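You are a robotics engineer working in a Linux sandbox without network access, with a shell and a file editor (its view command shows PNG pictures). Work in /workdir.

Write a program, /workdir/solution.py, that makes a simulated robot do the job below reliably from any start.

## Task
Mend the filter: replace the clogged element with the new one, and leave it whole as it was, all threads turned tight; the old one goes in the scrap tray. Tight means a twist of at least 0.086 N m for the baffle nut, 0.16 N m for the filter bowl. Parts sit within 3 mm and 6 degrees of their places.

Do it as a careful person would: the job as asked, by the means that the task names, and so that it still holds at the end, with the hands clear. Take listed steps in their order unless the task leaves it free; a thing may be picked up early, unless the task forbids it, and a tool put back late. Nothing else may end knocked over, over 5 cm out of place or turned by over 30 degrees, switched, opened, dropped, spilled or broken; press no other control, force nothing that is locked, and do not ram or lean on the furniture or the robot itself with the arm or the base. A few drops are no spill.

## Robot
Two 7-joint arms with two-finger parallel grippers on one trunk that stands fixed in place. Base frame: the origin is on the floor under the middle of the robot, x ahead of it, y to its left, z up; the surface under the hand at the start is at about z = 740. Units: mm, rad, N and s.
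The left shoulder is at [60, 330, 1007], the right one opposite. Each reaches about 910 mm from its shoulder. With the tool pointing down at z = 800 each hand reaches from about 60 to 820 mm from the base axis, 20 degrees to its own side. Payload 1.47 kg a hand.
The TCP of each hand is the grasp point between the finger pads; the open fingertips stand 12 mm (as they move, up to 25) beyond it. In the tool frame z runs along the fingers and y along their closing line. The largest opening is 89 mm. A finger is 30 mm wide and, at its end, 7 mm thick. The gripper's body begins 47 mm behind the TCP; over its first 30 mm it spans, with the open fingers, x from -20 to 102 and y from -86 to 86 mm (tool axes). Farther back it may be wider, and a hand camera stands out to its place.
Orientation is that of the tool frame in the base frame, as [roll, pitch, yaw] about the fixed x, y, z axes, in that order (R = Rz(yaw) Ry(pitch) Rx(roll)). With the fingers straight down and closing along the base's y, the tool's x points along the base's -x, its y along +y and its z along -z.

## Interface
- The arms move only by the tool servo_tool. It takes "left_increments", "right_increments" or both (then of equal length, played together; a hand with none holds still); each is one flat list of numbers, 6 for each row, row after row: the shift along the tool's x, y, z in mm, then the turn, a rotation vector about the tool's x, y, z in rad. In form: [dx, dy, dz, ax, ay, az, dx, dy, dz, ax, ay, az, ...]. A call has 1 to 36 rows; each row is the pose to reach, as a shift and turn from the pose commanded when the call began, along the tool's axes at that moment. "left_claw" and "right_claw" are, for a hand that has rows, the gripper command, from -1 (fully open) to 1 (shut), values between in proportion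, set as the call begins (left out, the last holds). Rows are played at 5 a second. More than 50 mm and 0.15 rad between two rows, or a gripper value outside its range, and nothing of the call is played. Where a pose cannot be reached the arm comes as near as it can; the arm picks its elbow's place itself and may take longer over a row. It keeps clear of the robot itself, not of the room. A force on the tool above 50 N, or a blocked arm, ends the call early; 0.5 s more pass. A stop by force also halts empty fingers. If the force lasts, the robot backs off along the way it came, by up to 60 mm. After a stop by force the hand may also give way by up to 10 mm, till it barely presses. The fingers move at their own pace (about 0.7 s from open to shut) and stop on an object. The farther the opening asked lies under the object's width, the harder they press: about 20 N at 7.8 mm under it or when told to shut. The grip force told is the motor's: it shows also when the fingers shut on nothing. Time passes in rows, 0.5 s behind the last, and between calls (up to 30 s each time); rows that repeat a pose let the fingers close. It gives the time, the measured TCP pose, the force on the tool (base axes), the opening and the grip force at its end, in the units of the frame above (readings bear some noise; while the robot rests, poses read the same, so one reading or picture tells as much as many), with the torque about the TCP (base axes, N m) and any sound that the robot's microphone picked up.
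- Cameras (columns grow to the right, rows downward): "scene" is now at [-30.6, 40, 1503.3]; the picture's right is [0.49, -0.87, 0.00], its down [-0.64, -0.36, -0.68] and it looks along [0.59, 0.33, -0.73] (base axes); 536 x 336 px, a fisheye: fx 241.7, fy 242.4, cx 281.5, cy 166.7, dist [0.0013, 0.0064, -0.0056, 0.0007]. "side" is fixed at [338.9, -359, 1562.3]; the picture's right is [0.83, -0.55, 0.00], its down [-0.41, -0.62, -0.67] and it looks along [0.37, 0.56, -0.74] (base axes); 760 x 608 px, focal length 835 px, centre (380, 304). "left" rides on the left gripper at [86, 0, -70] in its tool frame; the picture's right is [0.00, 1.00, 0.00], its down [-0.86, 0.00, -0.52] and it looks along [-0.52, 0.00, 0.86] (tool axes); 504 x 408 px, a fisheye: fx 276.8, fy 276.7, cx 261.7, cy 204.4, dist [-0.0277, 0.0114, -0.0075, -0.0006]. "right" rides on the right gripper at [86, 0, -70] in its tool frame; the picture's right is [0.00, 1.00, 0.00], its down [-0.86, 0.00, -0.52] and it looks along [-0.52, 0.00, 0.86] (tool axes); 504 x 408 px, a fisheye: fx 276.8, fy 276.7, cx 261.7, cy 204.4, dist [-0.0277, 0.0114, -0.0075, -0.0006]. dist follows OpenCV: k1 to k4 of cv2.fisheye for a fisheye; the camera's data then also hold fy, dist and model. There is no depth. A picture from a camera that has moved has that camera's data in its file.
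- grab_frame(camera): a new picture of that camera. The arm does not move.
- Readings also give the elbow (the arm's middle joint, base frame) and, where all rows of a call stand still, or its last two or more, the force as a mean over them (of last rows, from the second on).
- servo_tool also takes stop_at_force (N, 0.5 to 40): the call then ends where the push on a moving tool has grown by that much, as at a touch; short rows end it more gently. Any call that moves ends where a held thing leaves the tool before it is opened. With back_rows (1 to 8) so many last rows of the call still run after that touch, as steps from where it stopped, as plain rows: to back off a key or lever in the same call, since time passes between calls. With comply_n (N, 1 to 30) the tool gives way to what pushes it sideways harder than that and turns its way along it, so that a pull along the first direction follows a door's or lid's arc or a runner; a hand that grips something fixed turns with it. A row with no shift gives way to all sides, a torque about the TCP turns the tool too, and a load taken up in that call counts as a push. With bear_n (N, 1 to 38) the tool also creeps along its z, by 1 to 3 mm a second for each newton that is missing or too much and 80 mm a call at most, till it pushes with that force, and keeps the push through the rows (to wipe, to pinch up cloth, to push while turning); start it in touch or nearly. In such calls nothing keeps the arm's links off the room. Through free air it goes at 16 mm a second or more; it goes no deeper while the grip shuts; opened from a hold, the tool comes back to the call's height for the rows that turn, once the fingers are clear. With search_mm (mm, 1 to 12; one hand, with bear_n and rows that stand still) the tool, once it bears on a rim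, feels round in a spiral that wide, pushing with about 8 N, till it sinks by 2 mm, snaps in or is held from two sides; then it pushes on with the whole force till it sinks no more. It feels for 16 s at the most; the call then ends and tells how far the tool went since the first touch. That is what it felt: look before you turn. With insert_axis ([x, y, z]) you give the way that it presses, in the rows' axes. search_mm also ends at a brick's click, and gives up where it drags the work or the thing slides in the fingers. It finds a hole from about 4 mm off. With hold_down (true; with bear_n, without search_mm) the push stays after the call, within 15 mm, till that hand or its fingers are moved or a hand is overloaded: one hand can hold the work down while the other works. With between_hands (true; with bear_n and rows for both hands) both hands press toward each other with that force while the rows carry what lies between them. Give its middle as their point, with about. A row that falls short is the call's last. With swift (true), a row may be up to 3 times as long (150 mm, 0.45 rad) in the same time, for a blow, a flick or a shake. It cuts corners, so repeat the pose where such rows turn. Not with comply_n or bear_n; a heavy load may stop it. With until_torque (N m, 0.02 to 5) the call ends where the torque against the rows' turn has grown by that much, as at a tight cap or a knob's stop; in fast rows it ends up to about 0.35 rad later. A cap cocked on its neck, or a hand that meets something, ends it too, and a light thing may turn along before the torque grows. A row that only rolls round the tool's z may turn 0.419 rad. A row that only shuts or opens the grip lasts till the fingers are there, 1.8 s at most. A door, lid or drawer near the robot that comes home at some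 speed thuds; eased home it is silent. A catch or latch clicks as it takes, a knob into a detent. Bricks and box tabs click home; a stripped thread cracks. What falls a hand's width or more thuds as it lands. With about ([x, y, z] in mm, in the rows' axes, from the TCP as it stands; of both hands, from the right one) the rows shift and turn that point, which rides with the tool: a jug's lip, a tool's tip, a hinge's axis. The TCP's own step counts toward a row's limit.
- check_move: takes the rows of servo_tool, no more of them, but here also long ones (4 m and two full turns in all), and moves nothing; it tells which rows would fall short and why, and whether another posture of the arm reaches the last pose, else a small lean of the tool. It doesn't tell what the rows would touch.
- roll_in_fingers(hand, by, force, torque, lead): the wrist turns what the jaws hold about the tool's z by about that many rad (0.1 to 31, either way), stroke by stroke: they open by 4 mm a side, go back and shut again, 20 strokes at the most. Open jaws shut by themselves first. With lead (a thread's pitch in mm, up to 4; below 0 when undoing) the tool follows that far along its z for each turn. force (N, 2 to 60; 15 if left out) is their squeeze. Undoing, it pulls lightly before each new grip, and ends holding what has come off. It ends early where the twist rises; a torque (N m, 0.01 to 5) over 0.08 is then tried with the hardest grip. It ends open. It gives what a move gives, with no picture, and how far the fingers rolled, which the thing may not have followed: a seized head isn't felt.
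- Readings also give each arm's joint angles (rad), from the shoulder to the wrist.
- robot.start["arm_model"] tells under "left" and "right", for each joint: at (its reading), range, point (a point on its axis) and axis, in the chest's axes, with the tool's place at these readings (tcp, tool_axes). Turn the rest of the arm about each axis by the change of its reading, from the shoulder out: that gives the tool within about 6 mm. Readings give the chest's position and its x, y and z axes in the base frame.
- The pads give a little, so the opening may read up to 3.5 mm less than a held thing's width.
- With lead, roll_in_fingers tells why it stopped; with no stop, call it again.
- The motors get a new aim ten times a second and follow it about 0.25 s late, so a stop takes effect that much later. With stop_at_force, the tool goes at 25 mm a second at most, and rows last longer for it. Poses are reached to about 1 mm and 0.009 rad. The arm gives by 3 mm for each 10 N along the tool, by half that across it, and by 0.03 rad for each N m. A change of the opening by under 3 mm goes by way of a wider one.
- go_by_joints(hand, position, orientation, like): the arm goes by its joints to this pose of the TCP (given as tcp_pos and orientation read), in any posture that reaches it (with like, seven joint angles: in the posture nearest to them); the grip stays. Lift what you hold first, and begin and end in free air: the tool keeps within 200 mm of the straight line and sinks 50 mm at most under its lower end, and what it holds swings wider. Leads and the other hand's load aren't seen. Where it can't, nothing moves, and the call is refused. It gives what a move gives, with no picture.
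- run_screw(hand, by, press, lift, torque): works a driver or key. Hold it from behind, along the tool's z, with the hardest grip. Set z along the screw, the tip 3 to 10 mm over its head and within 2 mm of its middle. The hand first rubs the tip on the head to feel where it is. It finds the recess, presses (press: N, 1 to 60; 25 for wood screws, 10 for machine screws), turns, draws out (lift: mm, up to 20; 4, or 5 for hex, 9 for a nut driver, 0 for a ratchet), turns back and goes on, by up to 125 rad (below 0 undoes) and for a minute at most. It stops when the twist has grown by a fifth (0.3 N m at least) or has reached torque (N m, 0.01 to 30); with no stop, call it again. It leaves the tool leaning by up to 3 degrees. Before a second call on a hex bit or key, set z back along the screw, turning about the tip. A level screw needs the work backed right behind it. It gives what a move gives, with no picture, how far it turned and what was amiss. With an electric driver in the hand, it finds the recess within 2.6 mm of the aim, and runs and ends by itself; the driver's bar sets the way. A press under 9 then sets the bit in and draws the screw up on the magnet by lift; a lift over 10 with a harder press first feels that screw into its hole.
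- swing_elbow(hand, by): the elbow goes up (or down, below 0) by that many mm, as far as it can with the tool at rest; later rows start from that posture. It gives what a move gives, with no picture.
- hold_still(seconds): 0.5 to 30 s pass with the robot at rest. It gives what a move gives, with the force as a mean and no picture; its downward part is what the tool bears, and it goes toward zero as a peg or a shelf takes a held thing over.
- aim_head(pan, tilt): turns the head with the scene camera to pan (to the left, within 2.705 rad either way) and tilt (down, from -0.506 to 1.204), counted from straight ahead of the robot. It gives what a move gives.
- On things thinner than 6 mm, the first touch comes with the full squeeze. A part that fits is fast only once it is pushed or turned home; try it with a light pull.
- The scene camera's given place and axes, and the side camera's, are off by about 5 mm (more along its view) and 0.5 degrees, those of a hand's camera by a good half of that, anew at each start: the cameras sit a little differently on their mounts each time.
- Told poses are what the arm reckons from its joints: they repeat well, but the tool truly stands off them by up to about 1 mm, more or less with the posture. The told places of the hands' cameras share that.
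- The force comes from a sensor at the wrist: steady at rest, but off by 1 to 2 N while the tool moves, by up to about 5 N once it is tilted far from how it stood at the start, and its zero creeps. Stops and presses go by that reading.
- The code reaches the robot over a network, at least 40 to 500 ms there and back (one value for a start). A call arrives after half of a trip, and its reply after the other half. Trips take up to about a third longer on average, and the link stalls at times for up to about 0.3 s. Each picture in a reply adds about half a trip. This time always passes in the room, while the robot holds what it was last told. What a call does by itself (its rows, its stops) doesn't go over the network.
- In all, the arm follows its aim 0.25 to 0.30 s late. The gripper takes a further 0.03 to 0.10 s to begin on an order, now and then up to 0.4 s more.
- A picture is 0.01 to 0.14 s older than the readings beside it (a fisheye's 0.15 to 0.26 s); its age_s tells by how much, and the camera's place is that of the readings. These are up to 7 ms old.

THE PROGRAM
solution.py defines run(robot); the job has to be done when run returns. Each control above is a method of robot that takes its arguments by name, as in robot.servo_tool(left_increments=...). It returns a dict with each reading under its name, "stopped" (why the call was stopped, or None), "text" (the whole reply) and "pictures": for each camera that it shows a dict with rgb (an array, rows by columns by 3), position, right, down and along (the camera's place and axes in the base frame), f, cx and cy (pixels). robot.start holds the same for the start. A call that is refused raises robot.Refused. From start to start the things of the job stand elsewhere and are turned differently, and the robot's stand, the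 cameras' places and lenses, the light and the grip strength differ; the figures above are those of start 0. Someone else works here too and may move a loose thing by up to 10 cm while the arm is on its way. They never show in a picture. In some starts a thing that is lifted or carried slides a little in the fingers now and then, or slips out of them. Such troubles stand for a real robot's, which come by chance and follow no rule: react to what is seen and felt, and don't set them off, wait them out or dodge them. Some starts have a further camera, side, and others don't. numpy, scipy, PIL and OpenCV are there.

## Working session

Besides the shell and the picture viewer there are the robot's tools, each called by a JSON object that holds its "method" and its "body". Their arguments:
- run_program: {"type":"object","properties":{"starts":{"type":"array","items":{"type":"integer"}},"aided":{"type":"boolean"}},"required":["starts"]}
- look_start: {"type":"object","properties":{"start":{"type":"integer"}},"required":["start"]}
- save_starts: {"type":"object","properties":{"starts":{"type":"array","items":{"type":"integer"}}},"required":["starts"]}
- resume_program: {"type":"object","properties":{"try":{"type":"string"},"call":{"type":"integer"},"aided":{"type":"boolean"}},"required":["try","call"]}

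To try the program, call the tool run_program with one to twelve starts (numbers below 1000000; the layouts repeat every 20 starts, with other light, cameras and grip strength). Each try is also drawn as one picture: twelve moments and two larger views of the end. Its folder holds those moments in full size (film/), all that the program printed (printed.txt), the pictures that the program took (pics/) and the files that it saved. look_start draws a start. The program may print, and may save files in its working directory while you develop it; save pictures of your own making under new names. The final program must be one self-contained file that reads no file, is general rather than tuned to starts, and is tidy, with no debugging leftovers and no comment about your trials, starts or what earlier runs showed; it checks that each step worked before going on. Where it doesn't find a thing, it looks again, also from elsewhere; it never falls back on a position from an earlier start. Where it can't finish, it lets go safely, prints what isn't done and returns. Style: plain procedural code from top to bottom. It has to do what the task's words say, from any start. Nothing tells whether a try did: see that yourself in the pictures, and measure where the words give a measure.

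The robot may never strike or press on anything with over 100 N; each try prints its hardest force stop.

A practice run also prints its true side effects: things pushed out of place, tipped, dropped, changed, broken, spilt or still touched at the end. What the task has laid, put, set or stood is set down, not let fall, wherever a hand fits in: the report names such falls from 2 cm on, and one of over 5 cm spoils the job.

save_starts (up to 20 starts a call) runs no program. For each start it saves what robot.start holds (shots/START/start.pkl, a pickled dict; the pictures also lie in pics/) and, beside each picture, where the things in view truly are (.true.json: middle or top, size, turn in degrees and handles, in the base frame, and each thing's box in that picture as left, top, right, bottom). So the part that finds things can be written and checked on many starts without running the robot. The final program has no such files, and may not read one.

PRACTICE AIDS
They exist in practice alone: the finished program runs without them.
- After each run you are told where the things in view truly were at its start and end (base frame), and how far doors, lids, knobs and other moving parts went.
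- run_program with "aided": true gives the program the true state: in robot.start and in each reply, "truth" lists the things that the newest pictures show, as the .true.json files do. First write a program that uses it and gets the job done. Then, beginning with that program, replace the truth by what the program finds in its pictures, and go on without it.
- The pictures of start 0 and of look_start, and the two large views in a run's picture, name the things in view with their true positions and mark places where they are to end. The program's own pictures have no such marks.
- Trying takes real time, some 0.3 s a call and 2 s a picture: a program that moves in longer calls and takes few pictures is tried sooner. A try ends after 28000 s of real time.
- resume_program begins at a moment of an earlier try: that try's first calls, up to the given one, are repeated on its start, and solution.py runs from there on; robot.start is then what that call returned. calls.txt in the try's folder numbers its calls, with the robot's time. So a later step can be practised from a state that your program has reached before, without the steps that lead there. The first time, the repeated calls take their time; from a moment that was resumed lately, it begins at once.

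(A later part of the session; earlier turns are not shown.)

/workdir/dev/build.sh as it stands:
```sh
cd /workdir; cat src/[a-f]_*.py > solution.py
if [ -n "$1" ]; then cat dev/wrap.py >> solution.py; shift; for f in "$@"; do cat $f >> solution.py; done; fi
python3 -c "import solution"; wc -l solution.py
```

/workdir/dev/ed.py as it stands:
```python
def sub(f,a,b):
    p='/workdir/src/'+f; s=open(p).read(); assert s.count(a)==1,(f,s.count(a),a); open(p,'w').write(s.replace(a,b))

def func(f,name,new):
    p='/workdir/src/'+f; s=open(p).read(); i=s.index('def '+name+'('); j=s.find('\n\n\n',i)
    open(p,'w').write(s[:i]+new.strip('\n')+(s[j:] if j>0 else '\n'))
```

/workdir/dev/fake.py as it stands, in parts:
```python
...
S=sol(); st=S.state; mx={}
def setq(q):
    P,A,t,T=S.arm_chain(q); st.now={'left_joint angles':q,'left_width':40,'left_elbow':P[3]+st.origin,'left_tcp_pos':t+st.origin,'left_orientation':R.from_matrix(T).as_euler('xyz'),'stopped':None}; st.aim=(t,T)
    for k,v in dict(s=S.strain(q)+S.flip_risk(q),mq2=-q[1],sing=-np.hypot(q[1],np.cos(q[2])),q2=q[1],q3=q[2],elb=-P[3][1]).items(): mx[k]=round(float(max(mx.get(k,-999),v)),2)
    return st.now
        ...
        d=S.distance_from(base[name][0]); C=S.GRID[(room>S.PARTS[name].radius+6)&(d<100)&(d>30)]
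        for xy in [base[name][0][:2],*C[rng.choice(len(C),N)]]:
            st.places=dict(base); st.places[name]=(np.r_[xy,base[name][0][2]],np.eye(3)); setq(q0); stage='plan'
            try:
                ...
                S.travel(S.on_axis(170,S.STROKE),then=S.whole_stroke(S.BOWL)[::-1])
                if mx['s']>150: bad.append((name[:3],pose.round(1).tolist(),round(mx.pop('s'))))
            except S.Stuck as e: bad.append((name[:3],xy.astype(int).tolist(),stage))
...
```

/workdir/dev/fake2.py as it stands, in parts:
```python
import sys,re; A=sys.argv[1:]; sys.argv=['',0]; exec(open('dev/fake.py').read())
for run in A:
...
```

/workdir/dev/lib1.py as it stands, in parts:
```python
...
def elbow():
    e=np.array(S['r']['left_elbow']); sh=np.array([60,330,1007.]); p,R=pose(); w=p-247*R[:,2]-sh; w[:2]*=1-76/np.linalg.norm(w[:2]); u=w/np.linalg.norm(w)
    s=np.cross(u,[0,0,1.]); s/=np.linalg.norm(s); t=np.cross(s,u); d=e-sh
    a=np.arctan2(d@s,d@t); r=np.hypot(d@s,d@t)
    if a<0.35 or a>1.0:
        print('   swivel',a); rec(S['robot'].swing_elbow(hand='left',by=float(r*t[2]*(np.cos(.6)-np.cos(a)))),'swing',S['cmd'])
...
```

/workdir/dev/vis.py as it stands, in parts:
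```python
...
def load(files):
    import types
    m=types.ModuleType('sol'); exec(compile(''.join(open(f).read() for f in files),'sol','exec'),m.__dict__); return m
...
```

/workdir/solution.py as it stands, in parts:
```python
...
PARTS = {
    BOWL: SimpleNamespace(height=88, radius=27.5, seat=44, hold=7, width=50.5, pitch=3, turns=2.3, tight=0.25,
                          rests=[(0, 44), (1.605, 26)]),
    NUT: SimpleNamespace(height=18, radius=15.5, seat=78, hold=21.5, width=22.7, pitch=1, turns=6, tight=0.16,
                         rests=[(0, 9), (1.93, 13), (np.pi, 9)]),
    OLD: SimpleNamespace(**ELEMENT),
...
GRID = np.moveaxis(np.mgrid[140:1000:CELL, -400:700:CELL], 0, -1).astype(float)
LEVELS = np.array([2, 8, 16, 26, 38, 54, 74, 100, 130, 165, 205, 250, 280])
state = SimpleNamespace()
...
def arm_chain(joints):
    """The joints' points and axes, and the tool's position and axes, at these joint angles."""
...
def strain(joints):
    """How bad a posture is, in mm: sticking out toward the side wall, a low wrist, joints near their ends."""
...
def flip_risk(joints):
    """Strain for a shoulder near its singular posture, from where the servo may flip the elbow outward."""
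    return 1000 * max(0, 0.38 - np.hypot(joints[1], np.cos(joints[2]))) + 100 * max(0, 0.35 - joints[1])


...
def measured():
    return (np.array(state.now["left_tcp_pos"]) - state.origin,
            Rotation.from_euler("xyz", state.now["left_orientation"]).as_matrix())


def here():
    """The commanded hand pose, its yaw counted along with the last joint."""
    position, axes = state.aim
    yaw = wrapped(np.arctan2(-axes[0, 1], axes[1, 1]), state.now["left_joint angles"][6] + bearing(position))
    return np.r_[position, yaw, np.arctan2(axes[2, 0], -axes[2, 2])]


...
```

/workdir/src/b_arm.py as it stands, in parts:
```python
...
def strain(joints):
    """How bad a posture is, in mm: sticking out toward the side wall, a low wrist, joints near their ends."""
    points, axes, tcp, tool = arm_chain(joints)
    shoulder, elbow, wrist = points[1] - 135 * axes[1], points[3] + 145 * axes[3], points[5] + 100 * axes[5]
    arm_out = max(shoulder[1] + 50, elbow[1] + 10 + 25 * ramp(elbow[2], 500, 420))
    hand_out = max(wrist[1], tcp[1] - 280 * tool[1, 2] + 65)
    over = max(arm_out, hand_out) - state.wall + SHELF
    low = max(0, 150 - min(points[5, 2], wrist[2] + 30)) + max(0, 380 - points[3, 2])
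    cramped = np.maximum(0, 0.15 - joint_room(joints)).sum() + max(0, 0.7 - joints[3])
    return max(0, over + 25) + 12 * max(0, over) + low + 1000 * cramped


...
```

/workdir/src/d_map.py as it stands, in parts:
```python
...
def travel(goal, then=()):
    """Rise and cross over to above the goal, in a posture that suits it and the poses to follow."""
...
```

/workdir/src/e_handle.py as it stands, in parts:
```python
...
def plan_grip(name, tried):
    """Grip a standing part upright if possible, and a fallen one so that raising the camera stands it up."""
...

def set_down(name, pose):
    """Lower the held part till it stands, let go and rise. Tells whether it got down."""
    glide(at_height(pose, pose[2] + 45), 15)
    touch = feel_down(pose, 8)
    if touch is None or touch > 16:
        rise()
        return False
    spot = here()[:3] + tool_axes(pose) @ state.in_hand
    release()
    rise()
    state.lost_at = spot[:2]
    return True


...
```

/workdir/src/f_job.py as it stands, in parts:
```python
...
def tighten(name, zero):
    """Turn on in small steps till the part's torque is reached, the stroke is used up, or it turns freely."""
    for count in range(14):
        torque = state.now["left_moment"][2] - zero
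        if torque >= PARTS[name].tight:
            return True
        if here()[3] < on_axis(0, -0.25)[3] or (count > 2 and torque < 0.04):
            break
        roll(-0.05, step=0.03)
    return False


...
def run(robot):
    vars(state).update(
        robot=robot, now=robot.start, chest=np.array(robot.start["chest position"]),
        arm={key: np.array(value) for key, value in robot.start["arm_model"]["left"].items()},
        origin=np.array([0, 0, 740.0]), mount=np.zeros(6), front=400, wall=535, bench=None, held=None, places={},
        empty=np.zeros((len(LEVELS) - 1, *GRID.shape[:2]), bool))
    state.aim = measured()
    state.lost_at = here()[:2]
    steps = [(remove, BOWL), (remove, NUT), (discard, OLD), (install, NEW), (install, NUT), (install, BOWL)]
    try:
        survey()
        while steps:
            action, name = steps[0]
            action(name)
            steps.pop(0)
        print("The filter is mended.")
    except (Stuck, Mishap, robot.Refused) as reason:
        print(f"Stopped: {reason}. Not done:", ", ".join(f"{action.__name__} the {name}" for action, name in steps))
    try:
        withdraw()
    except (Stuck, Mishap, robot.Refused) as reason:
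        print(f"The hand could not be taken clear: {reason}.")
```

```bash
cd /workdir; python3 - <<'E'
import sys; sys.path.insert(0,'dev')
from ed import *
sub('f_job.py','''        if torque >= PARTS[name].tight:
            return True''','''        if torque >= PARTS[name].tight:
            print(f"The {name} is tight at {torque:.2f} N m.")
            return True''')
sub('f_job.py','''        origin=np.array([0, 0, 740.0]), mount=np.zeros(6), front=400, wall=535, bench=None, held=None, places={},
        empty=np.zeros((len(LEVELS) - 1, *GRID.shape[:2]), bool))
''','''        mount=np.zeros(6), bench=None, held=None, places={}, empty=np.zeros((len(LEVELS) - 1, *GRID.shape[:2]), bool))
    # The bench's height, front edge and side wall, cautiously assumed until the survey has measured them.
    state.origin, state.front, state.wall = np.array([0, 0, 740.0]), 400, 535
''')
E
sh dev/build.sh; awk 'length>120{print FNR": "length}' solution.py; python3 - <<'E'
import ast,collections
src=open('/workdir/solution.py').read(); t=ast.parse(src)
loads=collections.Counter(n.id for n in ast.walk(t) if isinstance(n,ast.Name) and isinstance(n.ctx,ast.Load))
top=[n.name for n in t.body if isinstance(n,(ast.FunctionDef,ast.ClassDef))]+[x.id for n in t.body if isinstance(n,ast.Assign) for x in ast.walk(n.targets[0]) if isinstance(x,ast.Name)]
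print('unused top',[n for n in top if not loads[n]])
for f in t.body:
    if isinstance(f,ast.FunctionDef):
        st={n.id for n in ast.walk(f) if isinstance(n,ast.Name) and isinstance(n.ctx,ast.Store)}|{a.arg for a in f.args.args}
        ld={n.id for n in ast.walk(f) if isinstance(n,ast.Name) and isinstance(n.ctx,ast.Load)}
        if st-ld-{'_'}: print(f.name,st-ld-{'_'})
E
grep -nE 'open\(|pickle|truth|print\(' solution.py; cp solution.py dev/final_v1.py
```

```text
1201 solution.py
unused top ['run']
carve {'empty'}
set_down {'name'}
1025:            print(f"The {name} is tight at {torque:.2f} N m.")
1066:    print(f"Trying again: {mishap}.")
1195:        print("The filter is mended.")
1197:        print(f"Stopped: {reason}. Not done:", ", ".join(f"{action.__name__} the {name}" for action, name in steps))
1201:        print(f"The hand could not be taken clear: {reason}.")
```

```bash
cd /workdir; sed -i 's/set_down(name, pose)/set_down(pose)/' src/e_handle.py; grep -n 'set_down' src/*.py; sh dev/build.sh; cp solution.py dev/final_v1.py
```

```text
src/e_handle.py:101:def set_down(pose):
src/e_handle.py:147:            if set_down(pose):
src/e_handle.py:184:        if still_there(TRAY) and set_down(pose):
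1201 solution.py
```

{"method": "run_program", "body": {"starts": [100,121,142,163,184,205,226,247,268,289], "aided": false}}

```text
start 100: the program ran to its end; ended at 570 s after 305 calls; force stops 0; side effects: none; picture: runs/027_start100/film.png
truly, at the start (base frame, mm): new element middle [557.0, 135.0, 757.0], turned 149.0 degrees; baffle nut middle [548.0, 40.0, 827.0], turned -90.0 degrees; filter bowl middle [548.0, 40.0, 828.0], turned -90.0 degrees; clogged element middle [548.0, 40.0, 801.0], turned -90.0 degrees; scrap tray top [691.0, 201.0, 744.0], turned -123.0 degrees; spares tray middle [478.0, 200.0, 746.0], turned -90.0 degrees; ejector plate middle [393.0, -173.0, 772.0], turned -90.0 degrees; core plate middle [508.0, -163.0, 749.0], turned -90.0 degrees
truly, at the end (base frame, mm): new element middle [548.0, 40.0, 801.0], turned 47.0 degrees; baffle nut middle [548.0, 40.0, 827.0], turned 42.0 degrees; filter bowl middle [548.0, 40.0, 828.0], turned 132.0 degrees; clogged element middle [692.0, 199.0, 761.0], turned -66.0 degrees; scrap tray top [691.0, 201.0, 744.0], turned -123.0 degrees; spares tray middle [478.0, 200.0, 746.0], turned -90.0 degrees; core plate middle [508.0, -163.0, 749.0], turned -90.0 degrees; cavity plate middle [623.0, -163.0, 751.0], turned -90.0 degrees; scrap tray middle [691.0, 201.0, 755.0], turned -123.0 degrees; ejector plate middle [393.0, -173.0, 772.0], turned -90.0 degrees; spacer block middle [393.0, -573.0, 757.0], turned -90.0 degrees; leaflet middle [894.0, 254.0, 873.0], turned -91.0 degrees; spacer block middle [393.0, -643.0, 757.0], turned -90.0 degrees
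The baffle nut is tight at 0.17 N m.
The filter bowl is tight at 0.26 N m.
The filter is mended.

start 121: the program ran to its end; ended at 586 s after 307 calls; force stops 0; side effects: none; picture: runs/027_start121/film.png
truly, at the start (base frame, mm): new element middle [465.0, 55.0, 757.0], turned 52.0 degrees; baffle nut middle [548.0, -10.0, 827.0], turned -90.0 degrees; filter bowl middle [548.0, -10.0, 828.0], turned -90.0 degrees; clogged element middle [548.0, -10.0, 801.0], turned -90.0 degrees; scrap tray top [639.0, 138.0, 744.0], turned -62.0 degrees; spares tray middle [478.0, 150.0, 746.0], turned -90.0 degrees; scrap tray middle [639.0, 138.0, 755.0], turned -62.0 degrees; ejector plate middle [393.0, -223.0, 772.0], turned -90.0 degrees; core plate middle [508.0, -213.0, 749.0], turned -90.0 degrees
truly, at the end (base frame, mm): new element middle [548.0, -10.0, 801.0], turned -6.0 degrees; baffle nut middle [548.0, -10.0, 827.0], turned 38.0 degrees; filter bowl middle [548.0, -10.0, 828.0], turned 153.0 degrees; clogged element middle [638.0, 137.0, 761.0], turned -39.0 degrees; scrap tray top [639.0, 138.0, 744.0], turned -62.0 degrees; scrap tray middle [639.0, 138.0, 755.0], turned -62.0 degrees; spares tray middle [478.0, 150.0, 746.0], turned -90.0 degrees; core plate middle [508.0, -213.0, 749.0], turned -90.0 degrees; cavity plate middle [623.0, -213.0, 751.0], turned -90.0 degrees; ejector plate middle [393.0, -223.0, 772.0], turned -90.0 degrees; leaflet middle [903.0, 89.0, 873.0], turned -85.0 degrees; spacer block middle [393.0, -623.0, 757.0], turned -90.0 degrees
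The baffle nut is tight at 0.17 N m.
The filter bowl is tight at 0.25 N m.
The filter is mended.

start 142: the program ran to its end; ended at 645 s after 337 calls; force stops 0; side effects: none; picture: runs/027_start142/film.png
truly, at the start (base frame, mm): new element middle [640.0, -1.0, 757.0], turned 135.0 degrees; baffle nut middle [548.0, -10.0, 827.0], turned -90.0 degrees; filter bowl middle [548.0, -10.0, 828.0], turned -90.0 degrees; clogged element middle [548.0, -10.0, 801.0], turned -90.0 degrees; scrap tray top [623.0, 165.0, 744.0], turned -77.0 degrees; ejector plate middle [393.0, -223.0, 772.0], turned -90.0 degrees; core plate middle [508.0, -213.0, 749.0], turned -90.0 degrees; scrap tray middle [623.0, 165.0, 755.0], turned -77.0 degrees; spares tray middle [478.0, 150.0, 746.0], turned -90.0 degrees; cavity plate middle [623.0, -213.0, 751.0], turned -90.0 degrees
truly, at the end (base frame, mm): new element middle [548.0, -9.0, 801.0], turned 105.0 degrees; baffle nut middle [548.0, -10.0, 827.0], turned -3.0 degrees; filter bowl middle [548.0, -10.0, 828.0], turned 134.0 degrees; clogged element middle [622.0, 164.0, 761.0], turned -46.0 degrees; scrap tray top [623.0, 165.0, 744.0], turned -77.0 degrees; spares tray middle [478.0, 150.0, 746.0], turned -90.0 degrees; scrap tray middle [623.0, 165.0, 755.0], turned -77.0 degrees; core plate middle [508.0, -213.0, 749.0], turned -90.0 degrees; cavity plate middle [623.0, -213.0, 751.0], turned -90.0 degrees; ejector plate middle [393.0, -223.0, 772.0], turned -90.0 degrees; leaflet middle [877.0, 56.0, 873.0], turned -81.0 degrees; spacer block middle [393.0, -623.0, 757.0], turned -90.0 degrees
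The baffle nut is tight at 0.16 N m.
The filter bowl is tight at 0.26 N m.
The filter is mended.

start 163: the program ran to its end; ended at 595 s after 300 calls; force stops 0; side effects: none; picture: runs/027_start163/film.png
truly, at the start (base frame, mm): new element middle [446.0, -36.0, 757.0], turned -135.0 degrees; baffle nut middle [548.0, -10.0, 827.0], turned -90.0 degrees; filter bowl middle [548.0, -10.0, 828.0], turned -90.0 degrees; clogged element middle [548.0, -10.0, 801.0], turned -90.0 degrees; scrap tray top [609.0, 180.0, 744.0], turned -82.0 degrees; spares tray middle [478.0, 150.0, 746.0], turned -90.0 degrees; scrap tray middle [609.0, 180.0, 755.0], turned -82.0 degrees; ejector plate middle [393.0, -223.0, 772.0], turned -90.0 degrees; core plate middle [508.0, -213.0, 749.0], turned -90.0 degrees
truly, at the end (base frame, mm): new element middle [548.0, -10.0, 801.0], turned -172.0 degrees; baffle nut middle [548.0, -10.0, 827.0], turned 34.0 degrees; filter bowl middle [548.0, -10.0, 828.0], turned 158.0 degrees; clogged element middle [609.0, 179.0, 761.0], turned -36.0 degrees; scrap tray top [609.0, 180.0, 744.0], turned -82.0 degrees; spares tray middle [478.0, 150.0, 746.0], turned -90.0 degrees; scrap tray middle [609.0, 180.0, 755.0], turned -82.0 degrees; core plate middle [508.0, -213.0, 749.0], turned -90.0 degrees; leaflet middle [805.0, 94.0, 873.0], turned -90.0 degrees; cavity plate middle [623.0, -213.0, 751.0], turned -90.0 degrees; ejector plate middle [393.0, -223.0, 772.0], turned -90.0 degrees; spacer block middle [393.0, -623.0, 757.0], turned -90.0 degrees
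The baffle nut is tight at 0.18 N m.
The filter bowl is tight at 0.26 N m.
The filter is mended.

start 184: the program ran to its end; ended at 424 s after 208 calls; force stops 0; side effects: none; picture: runs/027_start184/film.png
truly, at the start (base frame, mm): new element middle [466.0, -21.0, 757.0], turned 116.0 degrees; baffle nut middle [548.0, -10.0, 827.0], turned -90.0 degrees; filter bowl middle [548.0, -10.0, 828.0], turned -90.0 degrees; clogged element middle [548.0, -10.0, 801.0], turned -90.0 degrees; scrap tray top [622.0, 168.0, 744.0], turned -118.0 degrees; spares tray middle [478.0, 150.0, 746.0], turned -90.0 degrees; ejector plate middle [393.0, -223.0, 772.0], turned -90.0 degrees; core plate middle [508.0, -213.0, 749.0], turned -90.0 degrees
truly, at the end (base frame, mm): new element middle [548.0, -9.0, 801.0], turned 122.0 degrees; baffle nut middle [469.0, -22.0, 749.0], turned -136.0 degrees; filter bowl middle [661.0, 27.0, 784.0], turned -21.0 degrees; clogged element middle [622.0, 168.0, 761.0], turned -48.0 degrees; scrap tray top [622.0, 168.0, 744.0], turned -118.0 degrees; ejector plate middle [393.0, -223.0, 772.0], turned -90.0 degrees; core plate middle [508.0, -213.0, 749.0], turned -90.0 degrees; spares tray middle [478.0, 150.0, 746.0], turned -90.0 degrees; cavity plate middle [623.0, -213.0, 751.0], turned -90.0 degrees; scrap tray middle [622.0, 168.0, 755.0], turned -118.0 degrees; spacer block middle [393.0, -623.0, 757.0], turned -90.0 degrees
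Stopped: stopped in row 4 (left hand): the arm was blocked (upper arm on something outside); the commanded pose is now the measured one. Not done: install the baffle nut, install the filter bowl

start 205: the program ran to its end; ended at 704 s after 307 calls; force stops 0; side effects: none; picture: runs/027_start205/film.png
truly, at the start (base frame, mm): new element middle [669.0, 38.0, 757.0], turned -111.0 degrees; baffle nut middle [548.0, -10.0, 827.0], turned -90.0 degrees; filter bowl middle [548.0, -10.0, 828.0], turned -90.0 degrees; clogged element middle [548.0, -10.0, 801.0], turned -90.0 degrees; scrap tray top [649.0, 191.0, 744.0], turned -87.0 degrees; core plate middle [508.0, -213.0, 749.0], turned -90.0 degrees; ejector plate middle [393.0, -223.0, 772.0], turned -90.0 degrees; spares tray middle [478.0, 150.0, 746.0], turned -90.0 degrees; cavity plate middle [623.0, -213.0, 751.0], turned -90.0 degrees; scrap tray middle [649.0, 191.0, 755.0], turned -87.0 degrees
truly, at the end (base frame, mm): new element middle [548.0, -10.0, 801.0], turned -107.0 degrees; baffle nut middle [548.0, -10.0, 827.0], turned -3.0 degrees; filter bowl middle [548.0, -10.0, 828.0], turned 135.0 degrees; clogged element middle [648.0, 191.0, 761.0], turned -18.0 degrees; scrap tray top [649.0, 191.0, 744.0], turned -87.0 degrees; spares tray middle [478.0, 150.0, 746.0], turned -90.0 degrees; core plate middle [508.0, -213.0, 749.0], turned -90.0 degrees; cavity plate middle [623.0, -213.0, 751.0], turned -90.0 degrees; scrap tray middle [649.0, 191.0, 755.0], turned -87.0 degrees; leaflet middle [849.0, 74.0, 873.0], turned -86.0 degrees; ejector plate middle [393.0, -223.0, 772.0], turned -90.0 degrees; spacer block middle [393.0, -623.0, 757.0], turned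 -90.0 degrees
The baffle nut is tight at 0.19 N m.
The filter bowl is tight at 0.28 N m.
The filter is mended.

start 226: the program ran to its end; ended at 570 s after 311 calls; force stops 0; side effects: none; picture: runs/027_start226/film.png
truly, at the start (base frame, mm): new element middle [398.0, 52.0, 757.0], turned -177.0 degrees; baffle nut middle [498.0, 40.0, 827.0], turned -90.0 degrees; filter bowl middle [498.0, 40.0, 828.0], turned -90.0 degrees; clogged element middle [498.0, 40.0, 801.0], turned -90.0 degrees; scrap tray top [585.0, 210.0, 744.0], turned -103.0 degrees; spares tray middle [428.0, 200.0, 746.0], turned -90.0 degrees; ejector plate middle [343.0, -173.0, 772.0], turned -90.0 degrees; core plate middle [458.0, -163.0, 749.0], turned -90.0 degrees; scrap tray middle [585.0, 210.0, 755.0], turned -103.0 degrees; cavity plate middle [573.0, -163.0, 751.0], turned -90.0 degrees
truly, at the end (base frame, mm): new element middle [498.0, 40.0, 801.0], turned 155.0 degrees; baffle nut middle [498.0, 40.0, 827.0], turned 22.0 degrees; filter bowl middle [498.0, 40.0, 828.0], turned 141.0 degrees; clogged element middle [585.0, 210.0, 761.0], turned -46.0 degrees; scrap tray top [585.0, 210.0, 744.0], turned -103.0 degrees; spares tray middle [428.0, 200.0, 746.0], turned -90.0 degrees; scrap tray middle [585.0, 210.0, 755.0], turned -103.0 degrees; core plate middle [458.0, -163.0, 749.0], turned -90.0 degrees; cavity plate middle [573.0, -163.0, 751.0], turned -90.0 degrees; ejector plate middle [343.0, -173.0, 772.0], turned -90.0 degrees; spacer block middle [343.0, -573.0, 757.0], turned -90.0 degrees; spacer block middle [343.0, -643.0, 757.0], turned -90.0 degrees; leaflet middle [828.0, 285.0, 873.0], turned -74.0 degrees
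The baffle nut is tight at 0.18 N m.
The filter bowl is tight at 0.27 N m.
The filter is mended.

start 247: the program ran to its end; ended at 580 s after 302 calls; force stops 0; side effects: none; picture: runs/027_start247/film.png
truly, at the start (base frame, mm): new element middle [376.0, 22.0, 757.0], turned 68.0 degrees; baffle nut middle [498.0, -10.0, 827.0], turned -90.0 degrees; filter bowl middle [498.0, -10.0, 828.0], turned -90.0 degrees; clogged element middle [498.0, -10.0, 801.0], turned -90.0 degrees; scrap tray top [594.0, 158.0, 744.0], turned -120.0 degrees; core plate middle [458.0, -213.0, 749.0], turned -90.0 degrees; spares tray middle [428.0, 150.0, 746.0], turned -90.0 degrees; ejector plate middle [343.0, -223.0, 772.0], turned -90.0 degrees; cavity plate middle [573.0, -213.0, 751.0], turned -90.0 degrees; scrap tray middle [594.0, 158.0, 755.0], turned -120.0 degrees; leaflet middle [812.0, 220.0, 873.0], turned -88.0 degrees
truly, at the end (base frame, mm): new element middle [498.0, -10.0, 801.0], turned 16.0 degrees; baffle nut middle [498.0, -10.0, 827.0], turned 24.0 degrees; filter bowl middle [498.0, -10.0, 828.0], turned 138.0 degrees; clogged element middle [594.0, 157.0, 761.0], turned -36.0 degrees; scrap tray top [594.0, 158.0, 744.0], turned -120.0 degrees; spares tray middle [428.0, 150.0, 746.0], turned -90.0 degrees; scrap tray middle [594.0, 158.0, 755.0], turned -120.0 degrees; core plate middle [458.0, -213.0, 749.0], turned -90.0 degrees; cavity plate middle [573.0, -213.0, 751.0], turned -90.0 degrees; ejector plate middle [343.0, -223.0, 772.0], turned -90.0 degrees; leaflet middle [812.0, 220.0, 873.0], turned -88.0 degrees; spacer block middle [343.0, -623.0, 757.0], turned -90.0 degrees
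The baffle nut is tight at 0.16 N m.
The filter bowl is tight at 0.25 N m.
The filter is mended.

start 268: the program ran to its end; ended at 647 s after 314 calls; force stops 0; side effects: none; picture: runs/027_start268/film.png
truly, at the start (base frame, mm): new element middle [611.0, 74.0, 757.0], turned -69.0 degrees; baffle nut middle [498.0, 40.0, 827.0], turned -90.0 degrees; filter bowl middle [498.0, 40.0, 828.0], turned -90.0 degrees; clogged element middle [498.0, 40.0, 801.0], turned -90.0 degrees; scrap tray top [570.0, 212.0, 744.0], turned -98.0 degrees; ejector plate middle [343.0, -173.0, 772.0], turned -90.0 degrees; core plate middle [458.0, -163.0, 749.0], turned -90.0 degrees; cavity plate middle [573.0, -163.0, 751.0], turned -90.0 degrees; spares tray middle [428.0, 200.0, 746.0], turned -90.0 degrees; scrap tray middle [570.0, 212.0, 755.0], turned -98.0 degrees
truly, at the end (base frame, mm): new element middle [498.0, 41.0, 801.0], turned 15.0 degrees; baffle nut middle [498.0, 40.0, 827.0], turned 42.0 degrees; filter bowl middle [498.0, 40.0, 828.0], turned 5.0 degrees; clogged element middle [571.0, 211.0, 761.0], turned -35.0 degrees; scrap tray top [570.0, 212.0, 744.0], turned -98.0 degrees; spares tray middle [428.0, 200.0, 746.0], turned -90.0 degrees; scrap tray middle [570.0, 212.0, 755.0], turned -98.0 degrees; core plate middle [458.0, -163.0, 749.0], turned -90.0 degrees; cavity plate middle [573.0, -163.0, 751.0], turned -90.0 degrees; leaflet middle [762.0, 218.0, 873.0], turned -93.0 degrees; ejector plate middle [343.0, -173.0, 772.0], turned -90.0 degrees; spacer block middle [343.0, -573.0, 757.0], turned -90.0 degrees; spacer block middle [343.0, -643.0, 757.0], turned -90.0 degrees
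The baffle nut is tight at 0.23 N m.
The filter bowl is tight at 0.26 N m.
The filter is mended.

start 289: the program ran to its end; ended at 751 s after 329 calls; force stops 0; side effects: none; picture: runs/027_start289/film.png
truly, at the start (base frame, mm): new element middle [389.0, -23.0, 757.0], turned 113.0 degrees; baffle nut middle [498.0, -10.0, 827.0], turned -90.0 degrees; filter bowl middle [498.0, -10.0, 828.0], turned -90.0 degrees; clogged element middle [498.0, -10.0, 801.0], turned -90.0 degrees; scrap tray top [608.0, 129.0, 744.0], turned -106.0 degrees; spares tray middle [428.0, 150.0, 746.0], turned -90.0 degrees; ejector plate middle [343.0, -223.0, 772.0], turned -90.0 degrees; core plate middle [458.0, -213.0, 749.0], turned -90.0 degrees; cavity plate middle [573.0, -213.0, 751.0], turned -90.0 degrees; scrap tray middle [608.0, 129.0, 755.0], turned -106.0 degrees
truly, at the end (base frame, mm): new element middle [498.0, -10.0, 801.0], turned 65.0 degrees; baffle nut middle [498.0, -10.0, 827.0], turned 20.0 degrees; filter bowl middle [498.0, -10.0, 828.0], turned 140.0 degrees; clogged element middle [608.0, 128.0, 761.0], turned -38.0 degrees; scrap tray top [608.0, 129.0, 744.0], turned -106.0 degrees; scrap tray middle [608.0, 129.0, 755.0], turned -106.0 degrees; spares tray middle [428.0, 150.0, 746.0], turned -90.0 degrees; core plate middle [458.0, -213.0, 749.0], turned -90.0 degrees; cavity plate middle [573.0, -213.0, 751.0], turned -90.0 degrees; ejector plate middle [343.0, -223.0, 772.0], turned -90.0 degrees; leaflet middle [823.0, 85.0, 873.0], turned -98.0 degrees; spacer block middle [343.0, -623.0, 757.0], turned -90.0 degrees
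The baffle nut is tight at 0.18 N m.
The filter bowl is tight at 0.25 N m.
The filter is mended.
```

View /workdir/runs/027_start184/film.png

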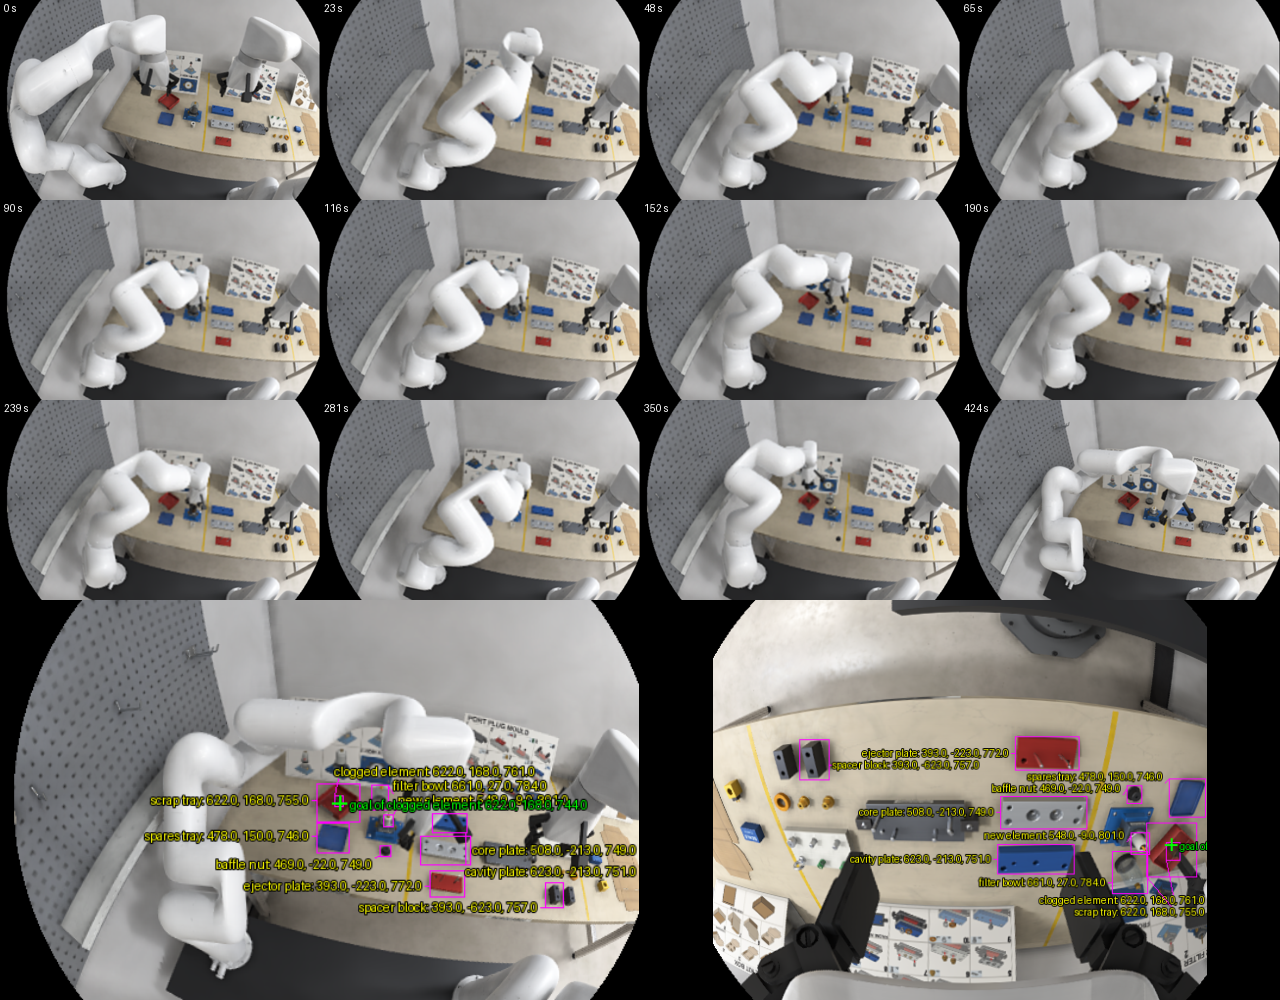

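```bash
cd /workdir; tail -22 runs/027_start184/calls.txt | tr '\n' ';'; ls runs/027_start184/pics | tail -6 | tr '\n' ' '; sh dev/build.sh dev
```

```text
187 390.1 s servo_tool;188 393.6 s servo_tool;189 394.8 s servo_tool;190 396.4 s servo_tool;191 397.8 s go_by_joints;192 399.4 s servo_tool;193 400.9 s servo_tool;194 402.2 s servo_tool;195 402.9 s grab_frame;196 405.0 s servo_tool;197 405.7 s grab_frame;198 407.6 s servo_tool;199 410.1 s go_by_joints;200 411.6 s go_by_joints;201 413.2 s go_by_joints;202 414.7 s go_by_joints;203 416.3 s go_by_joints;204 417.6 s go_by_joints;205 419.1 s go_by_joints;206 421.3 s servo_tool;207 422.6 s servo_tool;208 424.1 s servo_tool;213_left.json 213_left.png 235_left.json 235_left.png 237_left.json 237_left.png 1261 solution.py
```

{"method": "run_program", "body": {"starts": [184], "aided": true}}

```text
start 184: the program ran to its end; ended at 658 s after 302 calls; force stops 0; side effects: none; picture: runs/028_start184/film.png
truly, at the start (base frame, mm): new element middle [466.0, -21.0, 757.0], turned 116.0 degrees; baffle nut middle [548.0, -10.0, 827.0], turned -90.0 degrees; filter bowl middle [548.0, -10.0, 828.0], turned -90.0 degrees; clogged element middle [548.0, -10.0, 801.0], turned -90.0 degrees; scrap tray top [622.0, 168.0, 744.0], turned -118.0 degrees; spares tray middle [478.0, 150.0, 746.0], turned -90.0 degrees; ejector plate middle [393.0, -223.0, 772.0], turned -90.0 degrees; core plate middle [508.0, -213.0, 749.0], turned -90.0 degrees
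truly, at the end (base frame, mm): new element middle [548.0, -9.0, 801.0], turned 123.0 degrees; baffle nut middle [548.0, -10.0, 827.0], turned 30.0 degrees; filter bowl middle [548.0, -10.0, 828.0], turned 173.0 degrees; clogged element middle [622.0, 167.0, 761.0], turned -49.0 degrees; scrap tray top [622.0, 168.0, 744.0], turned -118.0 degrees; spares tray middle [478.0, 150.0, 746.0], turned -90.0 degrees; scrap tray middle [622.0, 168.0, 755.0], turned -118.0 degrees; core plate middle [508.0, -213.0, 749.0], turned -90.0 degrees; cavity plate middle [623.0, -213.0, 751.0], turned -90.0 degrees; ejector plate middle [393.0, -223.0, 772.0], turned -90.0 degrees; leaflet middle [820.0, 194.0, 873.0], turned -87.0 degrees; spacer block middle [393.0, -623.0, 757.0], turned -90.0 degrees
['The baffle nut is tight at 0.22 N m.', 'The filter bowl is tight at 0.25 N m.', 'The filter is mended.'] calls 302 pics 21 {'out': 381, 'F': 7, 'dq': 0.09} -0.49 -0.1 -0.1 0.53 0.53 M0.22 -0.1 M0.25 0.2
```

```bash
cd /workdir; sh dev/build.sh; cat >> solution.py <<'E'


def run(robot):
    import pickle
    vars(state).update(pickle.load(open('/workdir/runs/028_start184/state.pkl','rb'))); r=state.now=robot.start; state.aim=measured()
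    q=np.array(r['left_joint angles']); P,A,_,_=arm_chain(q)
    print(here().round(2).tolist(),q.tolist(),'shoulder',(P[1]-135*A[1]).round(),'elbow',(P[3]+145*A[3]).round(),'strain',round(strain(q)),round(flip_risk(q)),state.wall)
    print([l for l in r['text'].split('\n') if not l.startswith(('left','right','chest','head'))])
E
```

```text
1201 solution.py
```

{"method": "resume_program", "body": {"try": "027_start184", "call": 198}}

```text
start 184: the program ran to its end; ended at 408 s after 0 calls; force stops 0; side effects: none; picture: runs/029_start184/film.png
truly, at the start (base frame, mm): new element middle [466.0, -21.0, 757.0], turned 116.0 degrees; baffle nut middle [548.0, -10.0, 827.0], turned -90.0 degrees; filter bowl middle [548.0, -10.0, 828.0], turned -90.0 degrees; clogged element middle [548.0, -10.0, 801.0], turned -90.0 degrees; scrap tray top [622.0, 168.0, 744.0], turned -118.0 degrees; spares tray middle [478.0, 150.0, 746.0], turned -90.0 degrees; ejector plate middle [393.0, -223.0, 772.0], turned -90.0 degrees; core plate middle [508.0, -213.0, 749.0], turned -90.0 degrees
truly, at the end (base frame, mm): new element middle [548.0, -9.0, 801.0], turned 122.0 degrees; baffle nut middle [469.0, -22.0, 749.0], turned -136.0 degrees; filter bowl middle [661.0, 27.0, 784.0], turned -21.0 degrees; clogged element middle [622.0, 168.0, 761.0], turned -48.0 degrees; scrap tray top [622.0, 168.0, 744.0], turned -118.0 degrees; ejector plate middle [393.0, -223.0, 772.0], turned -90.0 degrees; core plate middle [508.0, -213.0, 749.0], turned -90.0 degrees; spares tray middle [478.0, 150.0, 746.0], turned -90.0 degrees; cavity plate middle [623.0, -213.0, 751.0], turned -90.0 degrees; scrap tray middle [622.0, 168.0, 755.0],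 turned -118.0 degrees; spacer block middle [393.0, -623.0, 757.0], turned -90.0 degrees
[382.9, -67.5, 169.79, 1.21, -0.0] [1.712, 0.304, -0.894, 1.96, 0.278, 1.005, -1.237] shoulder [-74. 349. 268.] elbow [189. 300. 571.] strain 0 5 540.0
['time: 407.6']
```

{"method": "resume_program", "body": {"try": "027_start184", "call": 196}}

```text
start 184: the program ran to its end; ended at 405 s after 0 calls; force stops 0; side effects: none; picture: runs/030_start184/film.png
truly, at the start (base frame, mm): new element middle [466.0, -21.0, 757.0], turned 116.0 degrees; baffle nut middle [548.0, -10.0, 827.0], turned -90.0 degrees; filter bowl middle [548.0, -10.0, 828.0], turned -90.0 degrees; clogged element middle [548.0, -10.0, 801.0], turned -90.0 degrees; scrap tray top [622.0, 168.0, 744.0], turned -118.0 degrees; spares tray middle [478.0, 150.0, 746.0], turned -90.0 degrees; ejector plate middle [393.0, -223.0, 772.0], turned -90.0 degrees; core plate middle [508.0, -213.0, 749.0], turned -90.0 degrees
truly, at the end (base frame, mm): new element middle [548.0, -9.0, 801.0], turned 122.0 degrees; baffle nut middle [433.0, -42.0, 749.0], turned -135.0 degrees; filter bowl middle [661.0, 27.0, 784.0], turned -21.0 degrees; clogged element middle [622.0, 168.0, 761.0], turned -48.0 degrees; scrap tray top [622.0, 168.0, 744.0], turned -118.0 degrees; ejector plate middle [393.0, -223.0, 772.0], turned -90.0 degrees; core plate middle [508.0, -213.0, 749.0], turned -90.0 degrees; spares tray middle [478.0, 150.0, 746.0], turned -90.0 degrees; cavity plate middle [623.0, -213.0, 751.0], turned -90.0 degrees; scrap tray middle [622.0, 168.0, 755.0], turned -118.0 degrees; spacer block middle [393.0, -623.0, 757.0], turned -90.0 degrees
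[383.9, -67.3, 75.59, 1.21, -0.0] [1.607, 0.476, -0.766, 2.037, 0.454, 0.805, -1.354] shoulder [-75. 335. 268.] elbow [198. 246. 557.] strain 0 0 540.0
['time: 405.0']
```

{"method": "resume_program", "body": {"try": "027_start184", "call": 194}}

```text
start 184: the program ran to its end; ended at 402 s after 0 calls; force stops 0; side effects: none; picture: runs/031_start184/film.png
truly, at the start (base frame, mm): new element middle [466.0, -21.0, 757.0], turned 116.0 degrees; baffle nut middle [548.0, -10.0, 827.0], turned -90.0 degrees; filter bowl middle [548.0, -10.0, 828.0], turned -90.0 degrees; clogged element middle [548.0, -10.0, 801.0], turned -90.0 degrees; scrap tray top [622.0, 168.0, 744.0], turned -118.0 degrees; spares tray middle [478.0, 150.0, 746.0], turned -90.0 degrees; ejector plate middle [393.0, -223.0, 772.0], turned -90.0 degrees; core plate middle [508.0, -213.0, 749.0], turned -90.0 degrees
truly, at the end (base frame, mm): new element middle [548.0, -9.0, 801.0], turned 122.0 degrees; baffle nut middle [384.0, -68.0, 749.0], turned -143.0 degrees; filter bowl middle [661.0, 27.0, 784.0], turned -21.0 degrees; clogged element middle [622.0, 168.0, 761.0], turned -48.0 degrees; scrap tray top [622.0, 168.0, 744.0], turned -118.0 degrees; ejector plate middle [393.0, -223.0, 772.0], turned -90.0 degrees; core plate middle [508.0, -213.0, 749.0], turned -90.0 degrees; spares tray middle [478.0, 150.0, 746.0], turned -90.0 degrees; cavity plate middle [623.0, -213.0, 751.0], turned -90.0 degrees; scrap tray middle [622.0, 168.0, 755.0], turned -118.0 degrees; spacer block middle [393.0, -623.0, 757.0], turned -90.0 degrees
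[383.5, -66.2, 170.09, 1.21, -0.0] [1.696, 0.295, -0.878, 1.962, 0.267, 1.004, -1.23] shoulder [-74. 347. 268.] elbow [190. 303. 571.] strain 0 5 540.0
['time: 402.2']
```

{"method": "resume_program", "body": {"try": "027_start184", "call": 205}}

```text
start 184: the program ran to its end; ended at 419 s after 0 calls; force stops 0; side effects: none; picture: runs/032_start184/film.png
truly, at the start (base frame, mm): new element middle [466.0, -21.0, 757.0], turned 116.0 degrees; baffle nut middle [548.0, -10.0, 827.0], turned -90.0 degrees; filter bowl middle [548.0, -10.0, 828.0], turned -90.0 degrees; clogged element middle [548.0, -10.0, 801.0], turned -90.0 degrees; scrap tray top [622.0, 168.0, 744.0], turned -118.0 degrees; spares tray middle [478.0, 150.0, 746.0], turned -90.0 degrees; ejector plate middle [393.0, -223.0, 772.0], turned -90.0 degrees; core plate middle [508.0, -213.0, 749.0], turned -90.0 degrees
truly, at the end (base frame, mm): new element middle [548.0, -9.0, 801.0], turned 122.0 degrees; baffle nut middle [469.0, -22.0, 749.0], turned -136.0 degrees; filter bowl middle [661.0, 27.0, 784.0], turned -21.0 degrees; clogged element middle [622.0, 168.0, 761.0], turned -48.0 degrees; scrap tray top [622.0, 168.0, 744.0], turned -118.0 degrees; ejector plate middle [393.0, -223.0, 772.0], turned -90.0 degrees; core plate middle [508.0, -213.0, 749.0], turned -90.0 degrees; spares tray middle [478.0, 150.0, 746.0], turned -90.0 degrees; cavity plate middle [623.0, -213.0, 751.0], turned -90.0 degrees; scrap tray middle [622.0, 168.0, 755.0], turned -118.0 degrees; spacer block middle [393.0, -623.0, 757.0], turned -90.0 degrees
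[383.0, -67.0, 170.19, 1.21, 0.0] [-0.298, 1.033, 1.616, 1.885, -1.04, 1.449, -0.365] shoulder [100. 201. 268.] elbow [388. 369. 295.] strain 0 0 540.0
['time: 419.1']
```

{"method": "resume_program", "body": {"try": "027_start184", "call": 206}}

```text
start 184: the program ran to its end; ended at 421 s after 0 calls; force stops 0; side effects: none; picture: runs/033_start184/film.png
truly, at the start (base frame, mm): new element middle [466.0, -21.0, 757.0], turned 116.0 degrees; baffle nut middle [548.0, -10.0, 827.0], turned -90.0 degrees; filter bowl middle [548.0, -10.0, 828.0], turned -90.0 degrees; clogged element middle [548.0, -10.0, 801.0], turned -90.0 degrees; scrap tray top [622.0, 168.0, 744.0], turned -118.0 degrees; spares tray middle [478.0, 150.0, 746.0], turned -90.0 degrees; ejector plate middle [393.0, -223.0, 772.0], turned -90.0 degrees; core plate middle [508.0, -213.0, 749.0], turned -90.0 degrees
truly, at the end (base frame, mm): new element middle [548.0, -9.0, 801.0], turned 122.0 degrees; baffle nut middle [469.0, -22.0, 749.0], turned -136.0 degrees; filter bowl middle [661.0, 27.0, 784.0], turned -21.0 degrees; clogged element middle [622.0, 168.0, 761.0], turned -48.0 degrees; scrap tray top [622.0, 168.0, 744.0], turned -118.0 degrees; ejector plate middle [393.0, -223.0, 772.0], turned -90.0 degrees; core plate middle [508.0, -213.0, 749.0], turned -90.0 degrees; spares tray middle [478.0, 150.0, 746.0], turned -90.0 degrees; cavity plate middle [623.0, -213.0, 751.0], turned -90.0 degrees; scrap tray middle [622.0, 168.0, 755.0], turned -118.0 degrees; spacer block middle [393.0, -623.0, 757.0], turned -90.0 degrees
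[379.9, -74.0, 184.09, 0.98, -0.01] [-0.269, 1.025, 1.637, 1.854, -1.04, 1.485, -0.581] shoulder [ 96. 200. 268.] elbow [389. 356. 299.] strain 0 0 540.0
['time: 421.3', 'the left upper arm leant on something, up to 57 N', 'hardest press of base, trunk or arm so far: 57 N', 'stops so far: 1', 'stopped in row 4 (left hand): the arm was blocked (upper arm on something outside); the commanded pose is now the measured one']
```

```bash
cd /workdir
python3 - <<'E'
import sys; sys.path.insert(0,'dev')
from ed import *
sub('b_arm.py','''    arm_out = max(shoulder[1] + 50, elbow[1] + 10''','''    arm_out = max(shoulder[1] + 50, points[2:6, 1].max() + 65, elbow[1] + 10''')
sub('b_arm.py','''    return max(0, over + 25) + 12 * max(0, over) + low + 1000 * cramped
''','''    elbow_out = max(0, joints[2] - 0.5)
    return max(0, over + 25) + 12 * max(0, over) + low + 1000 * (cramped + elbow_out)
''')
s=open('dev/fake.py').read()
s=s.replace("elb=-P[3][1])","elb=-P[3][1],body=max(P[2:7,1].max()+60,(P[1]-135*A[1])[1]+50,(P[5]+100*A[5])[1])-st.places[S.FILTER][0][1],bulge=(P[3]+145*A[3])[1]+25-st.places[S.FILTER][0][1])")
s=s.replace("st.places[name]=(np.r_[xy,base[name][0][2]],np.eye(3)); setq(q0); stage='plan'","st.places[name]=(np.r_[xy,base[name][0][2]],np.eye(3)); setq(q1); stage='plan'")
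s=s.replace("        for xy in [base","        setq(q0); S.travel(S.plan_grip(name,[])); q1=st.now['left_joint angles']\n        for xy in [base")
s=s.replace("mx['s']>150","mx['s']>220")
open('dev/fake.py','w').write(s)
E
for g in "028_start184 022_start41 022_start55 022_start54 022_start48" "025_start67 022_start53 022_start36 024_start69 024_start70"; do (OMP_NUM_THREADS=1 timeout 570 python3 dev/fake.py 20 $g &) ; done | cat
```

```text
028_start184 [548.  -9.] leans 7 {'s': 53.69, 'mq2': 0.1, 'sing': -0.4, 'q2': 1.26, 'q3': 0.31, 'elb': -48.87, 'body': 450.27, 'bulge': 445.1} 0 []
025_start67 [498. -10.] leans 10 {'s': 59.29, 'mq2': 0.11, 'sing': -0.48, 'q2': 1.11, 'q3': 0.33, 'elb': -66.37, 'body': 430.12, 'bulge': 457.29} 0 []
022_start53 [448.  39.] leans 16 {'s': 65.74, 'mq2': -0.17, 'sing': -0.34, 'q2': 1.35, 'q3': -0.84, 'elb': -60.31, 'body': 450.87, 'bulge': 420.85} 0 []
022_start41 [548.  -9.] leans 21 {'s': 70.36, 'mq2': 0.04, 'sing': -0.42, 'q2': 1.29, 'q3': 0.04, 'elb': -43.46, 'body': 446.7, 'bulge': 460.85} 0 []
022_start36 [448.  91.] leans 12 {'s': 122.58, 'mq2': -0.18, 'sing': -0.27, 'q2': 1.22, 'q3': -0.81, 'elb': -56.34, 'body': 425.21, 'bulge': 353.36} 0 []
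022_start55 [448.  91.] leans 32 {'s': 85.79, 'mq2': -0.37, 'sing': -0.38, 'q2': 1.25, 'q3': -0.9, 'elb': -53.84, 'body': 436.78, 'bulge': 318.9} 0 []
024_start69 [499. -10.] leans 3 {'s': 59.29, 'mq2': 0.07, 'sing': -0.44, 'q2': 1.14, 'q3': -0.09, 'elb': -61.22, 'body': 440.89, 'bulge': 455.51} 0 []
024_start70 [498.  91.] leans 14 {'s': 61.35, 'mq2': -0.23, 'sing': -0.36, 'q2': 1.16, 'q3': -0.24, 'elb': -59.96, 'body': 409.36, 'bulge': 335.24} 0 []
022_start54 [598.  -9.] leans 26 {'s': 42.86, 'mq2': -0.43, 'sing': -0.48, 'q2': 1.29, 'q3': 0.02, 'elb': -48.99, 'body': 450.09, 'bulge': 432.78} 0 []
```

```bash
cd /workdir; python3 - <<'E'
import re,glob,pickle
res=[]
for r in sorted(glob.glob('runs/0[12]*_*')):
    try: s=pickle.load(open(r+'/state.pkl','rb')); fy=s['places']['filter'][0][1]
    except Exception: continue
    o=[int(m.group(1))+50-fy for m in re.finditer(r'\] \[(\d+), (\d+), (-?\d+)\]',open(r+'/log.txt').read())]
    if o: res.append((int(max(o)),r[5:]))
print(sorted(res)[::-1][:10])
E
sh dev/build.sh dev
```

```text
[(453, '024_start69'), (441, '026_start93'), (441, '026_start73'), (435, '025_start67'), (433, '011_start2'), (431, '012_start23'), (429, '026_start89'), (429, '012_start22'), (427, '022_start48'), (425, '026_start83')]
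1262 solution.py
```

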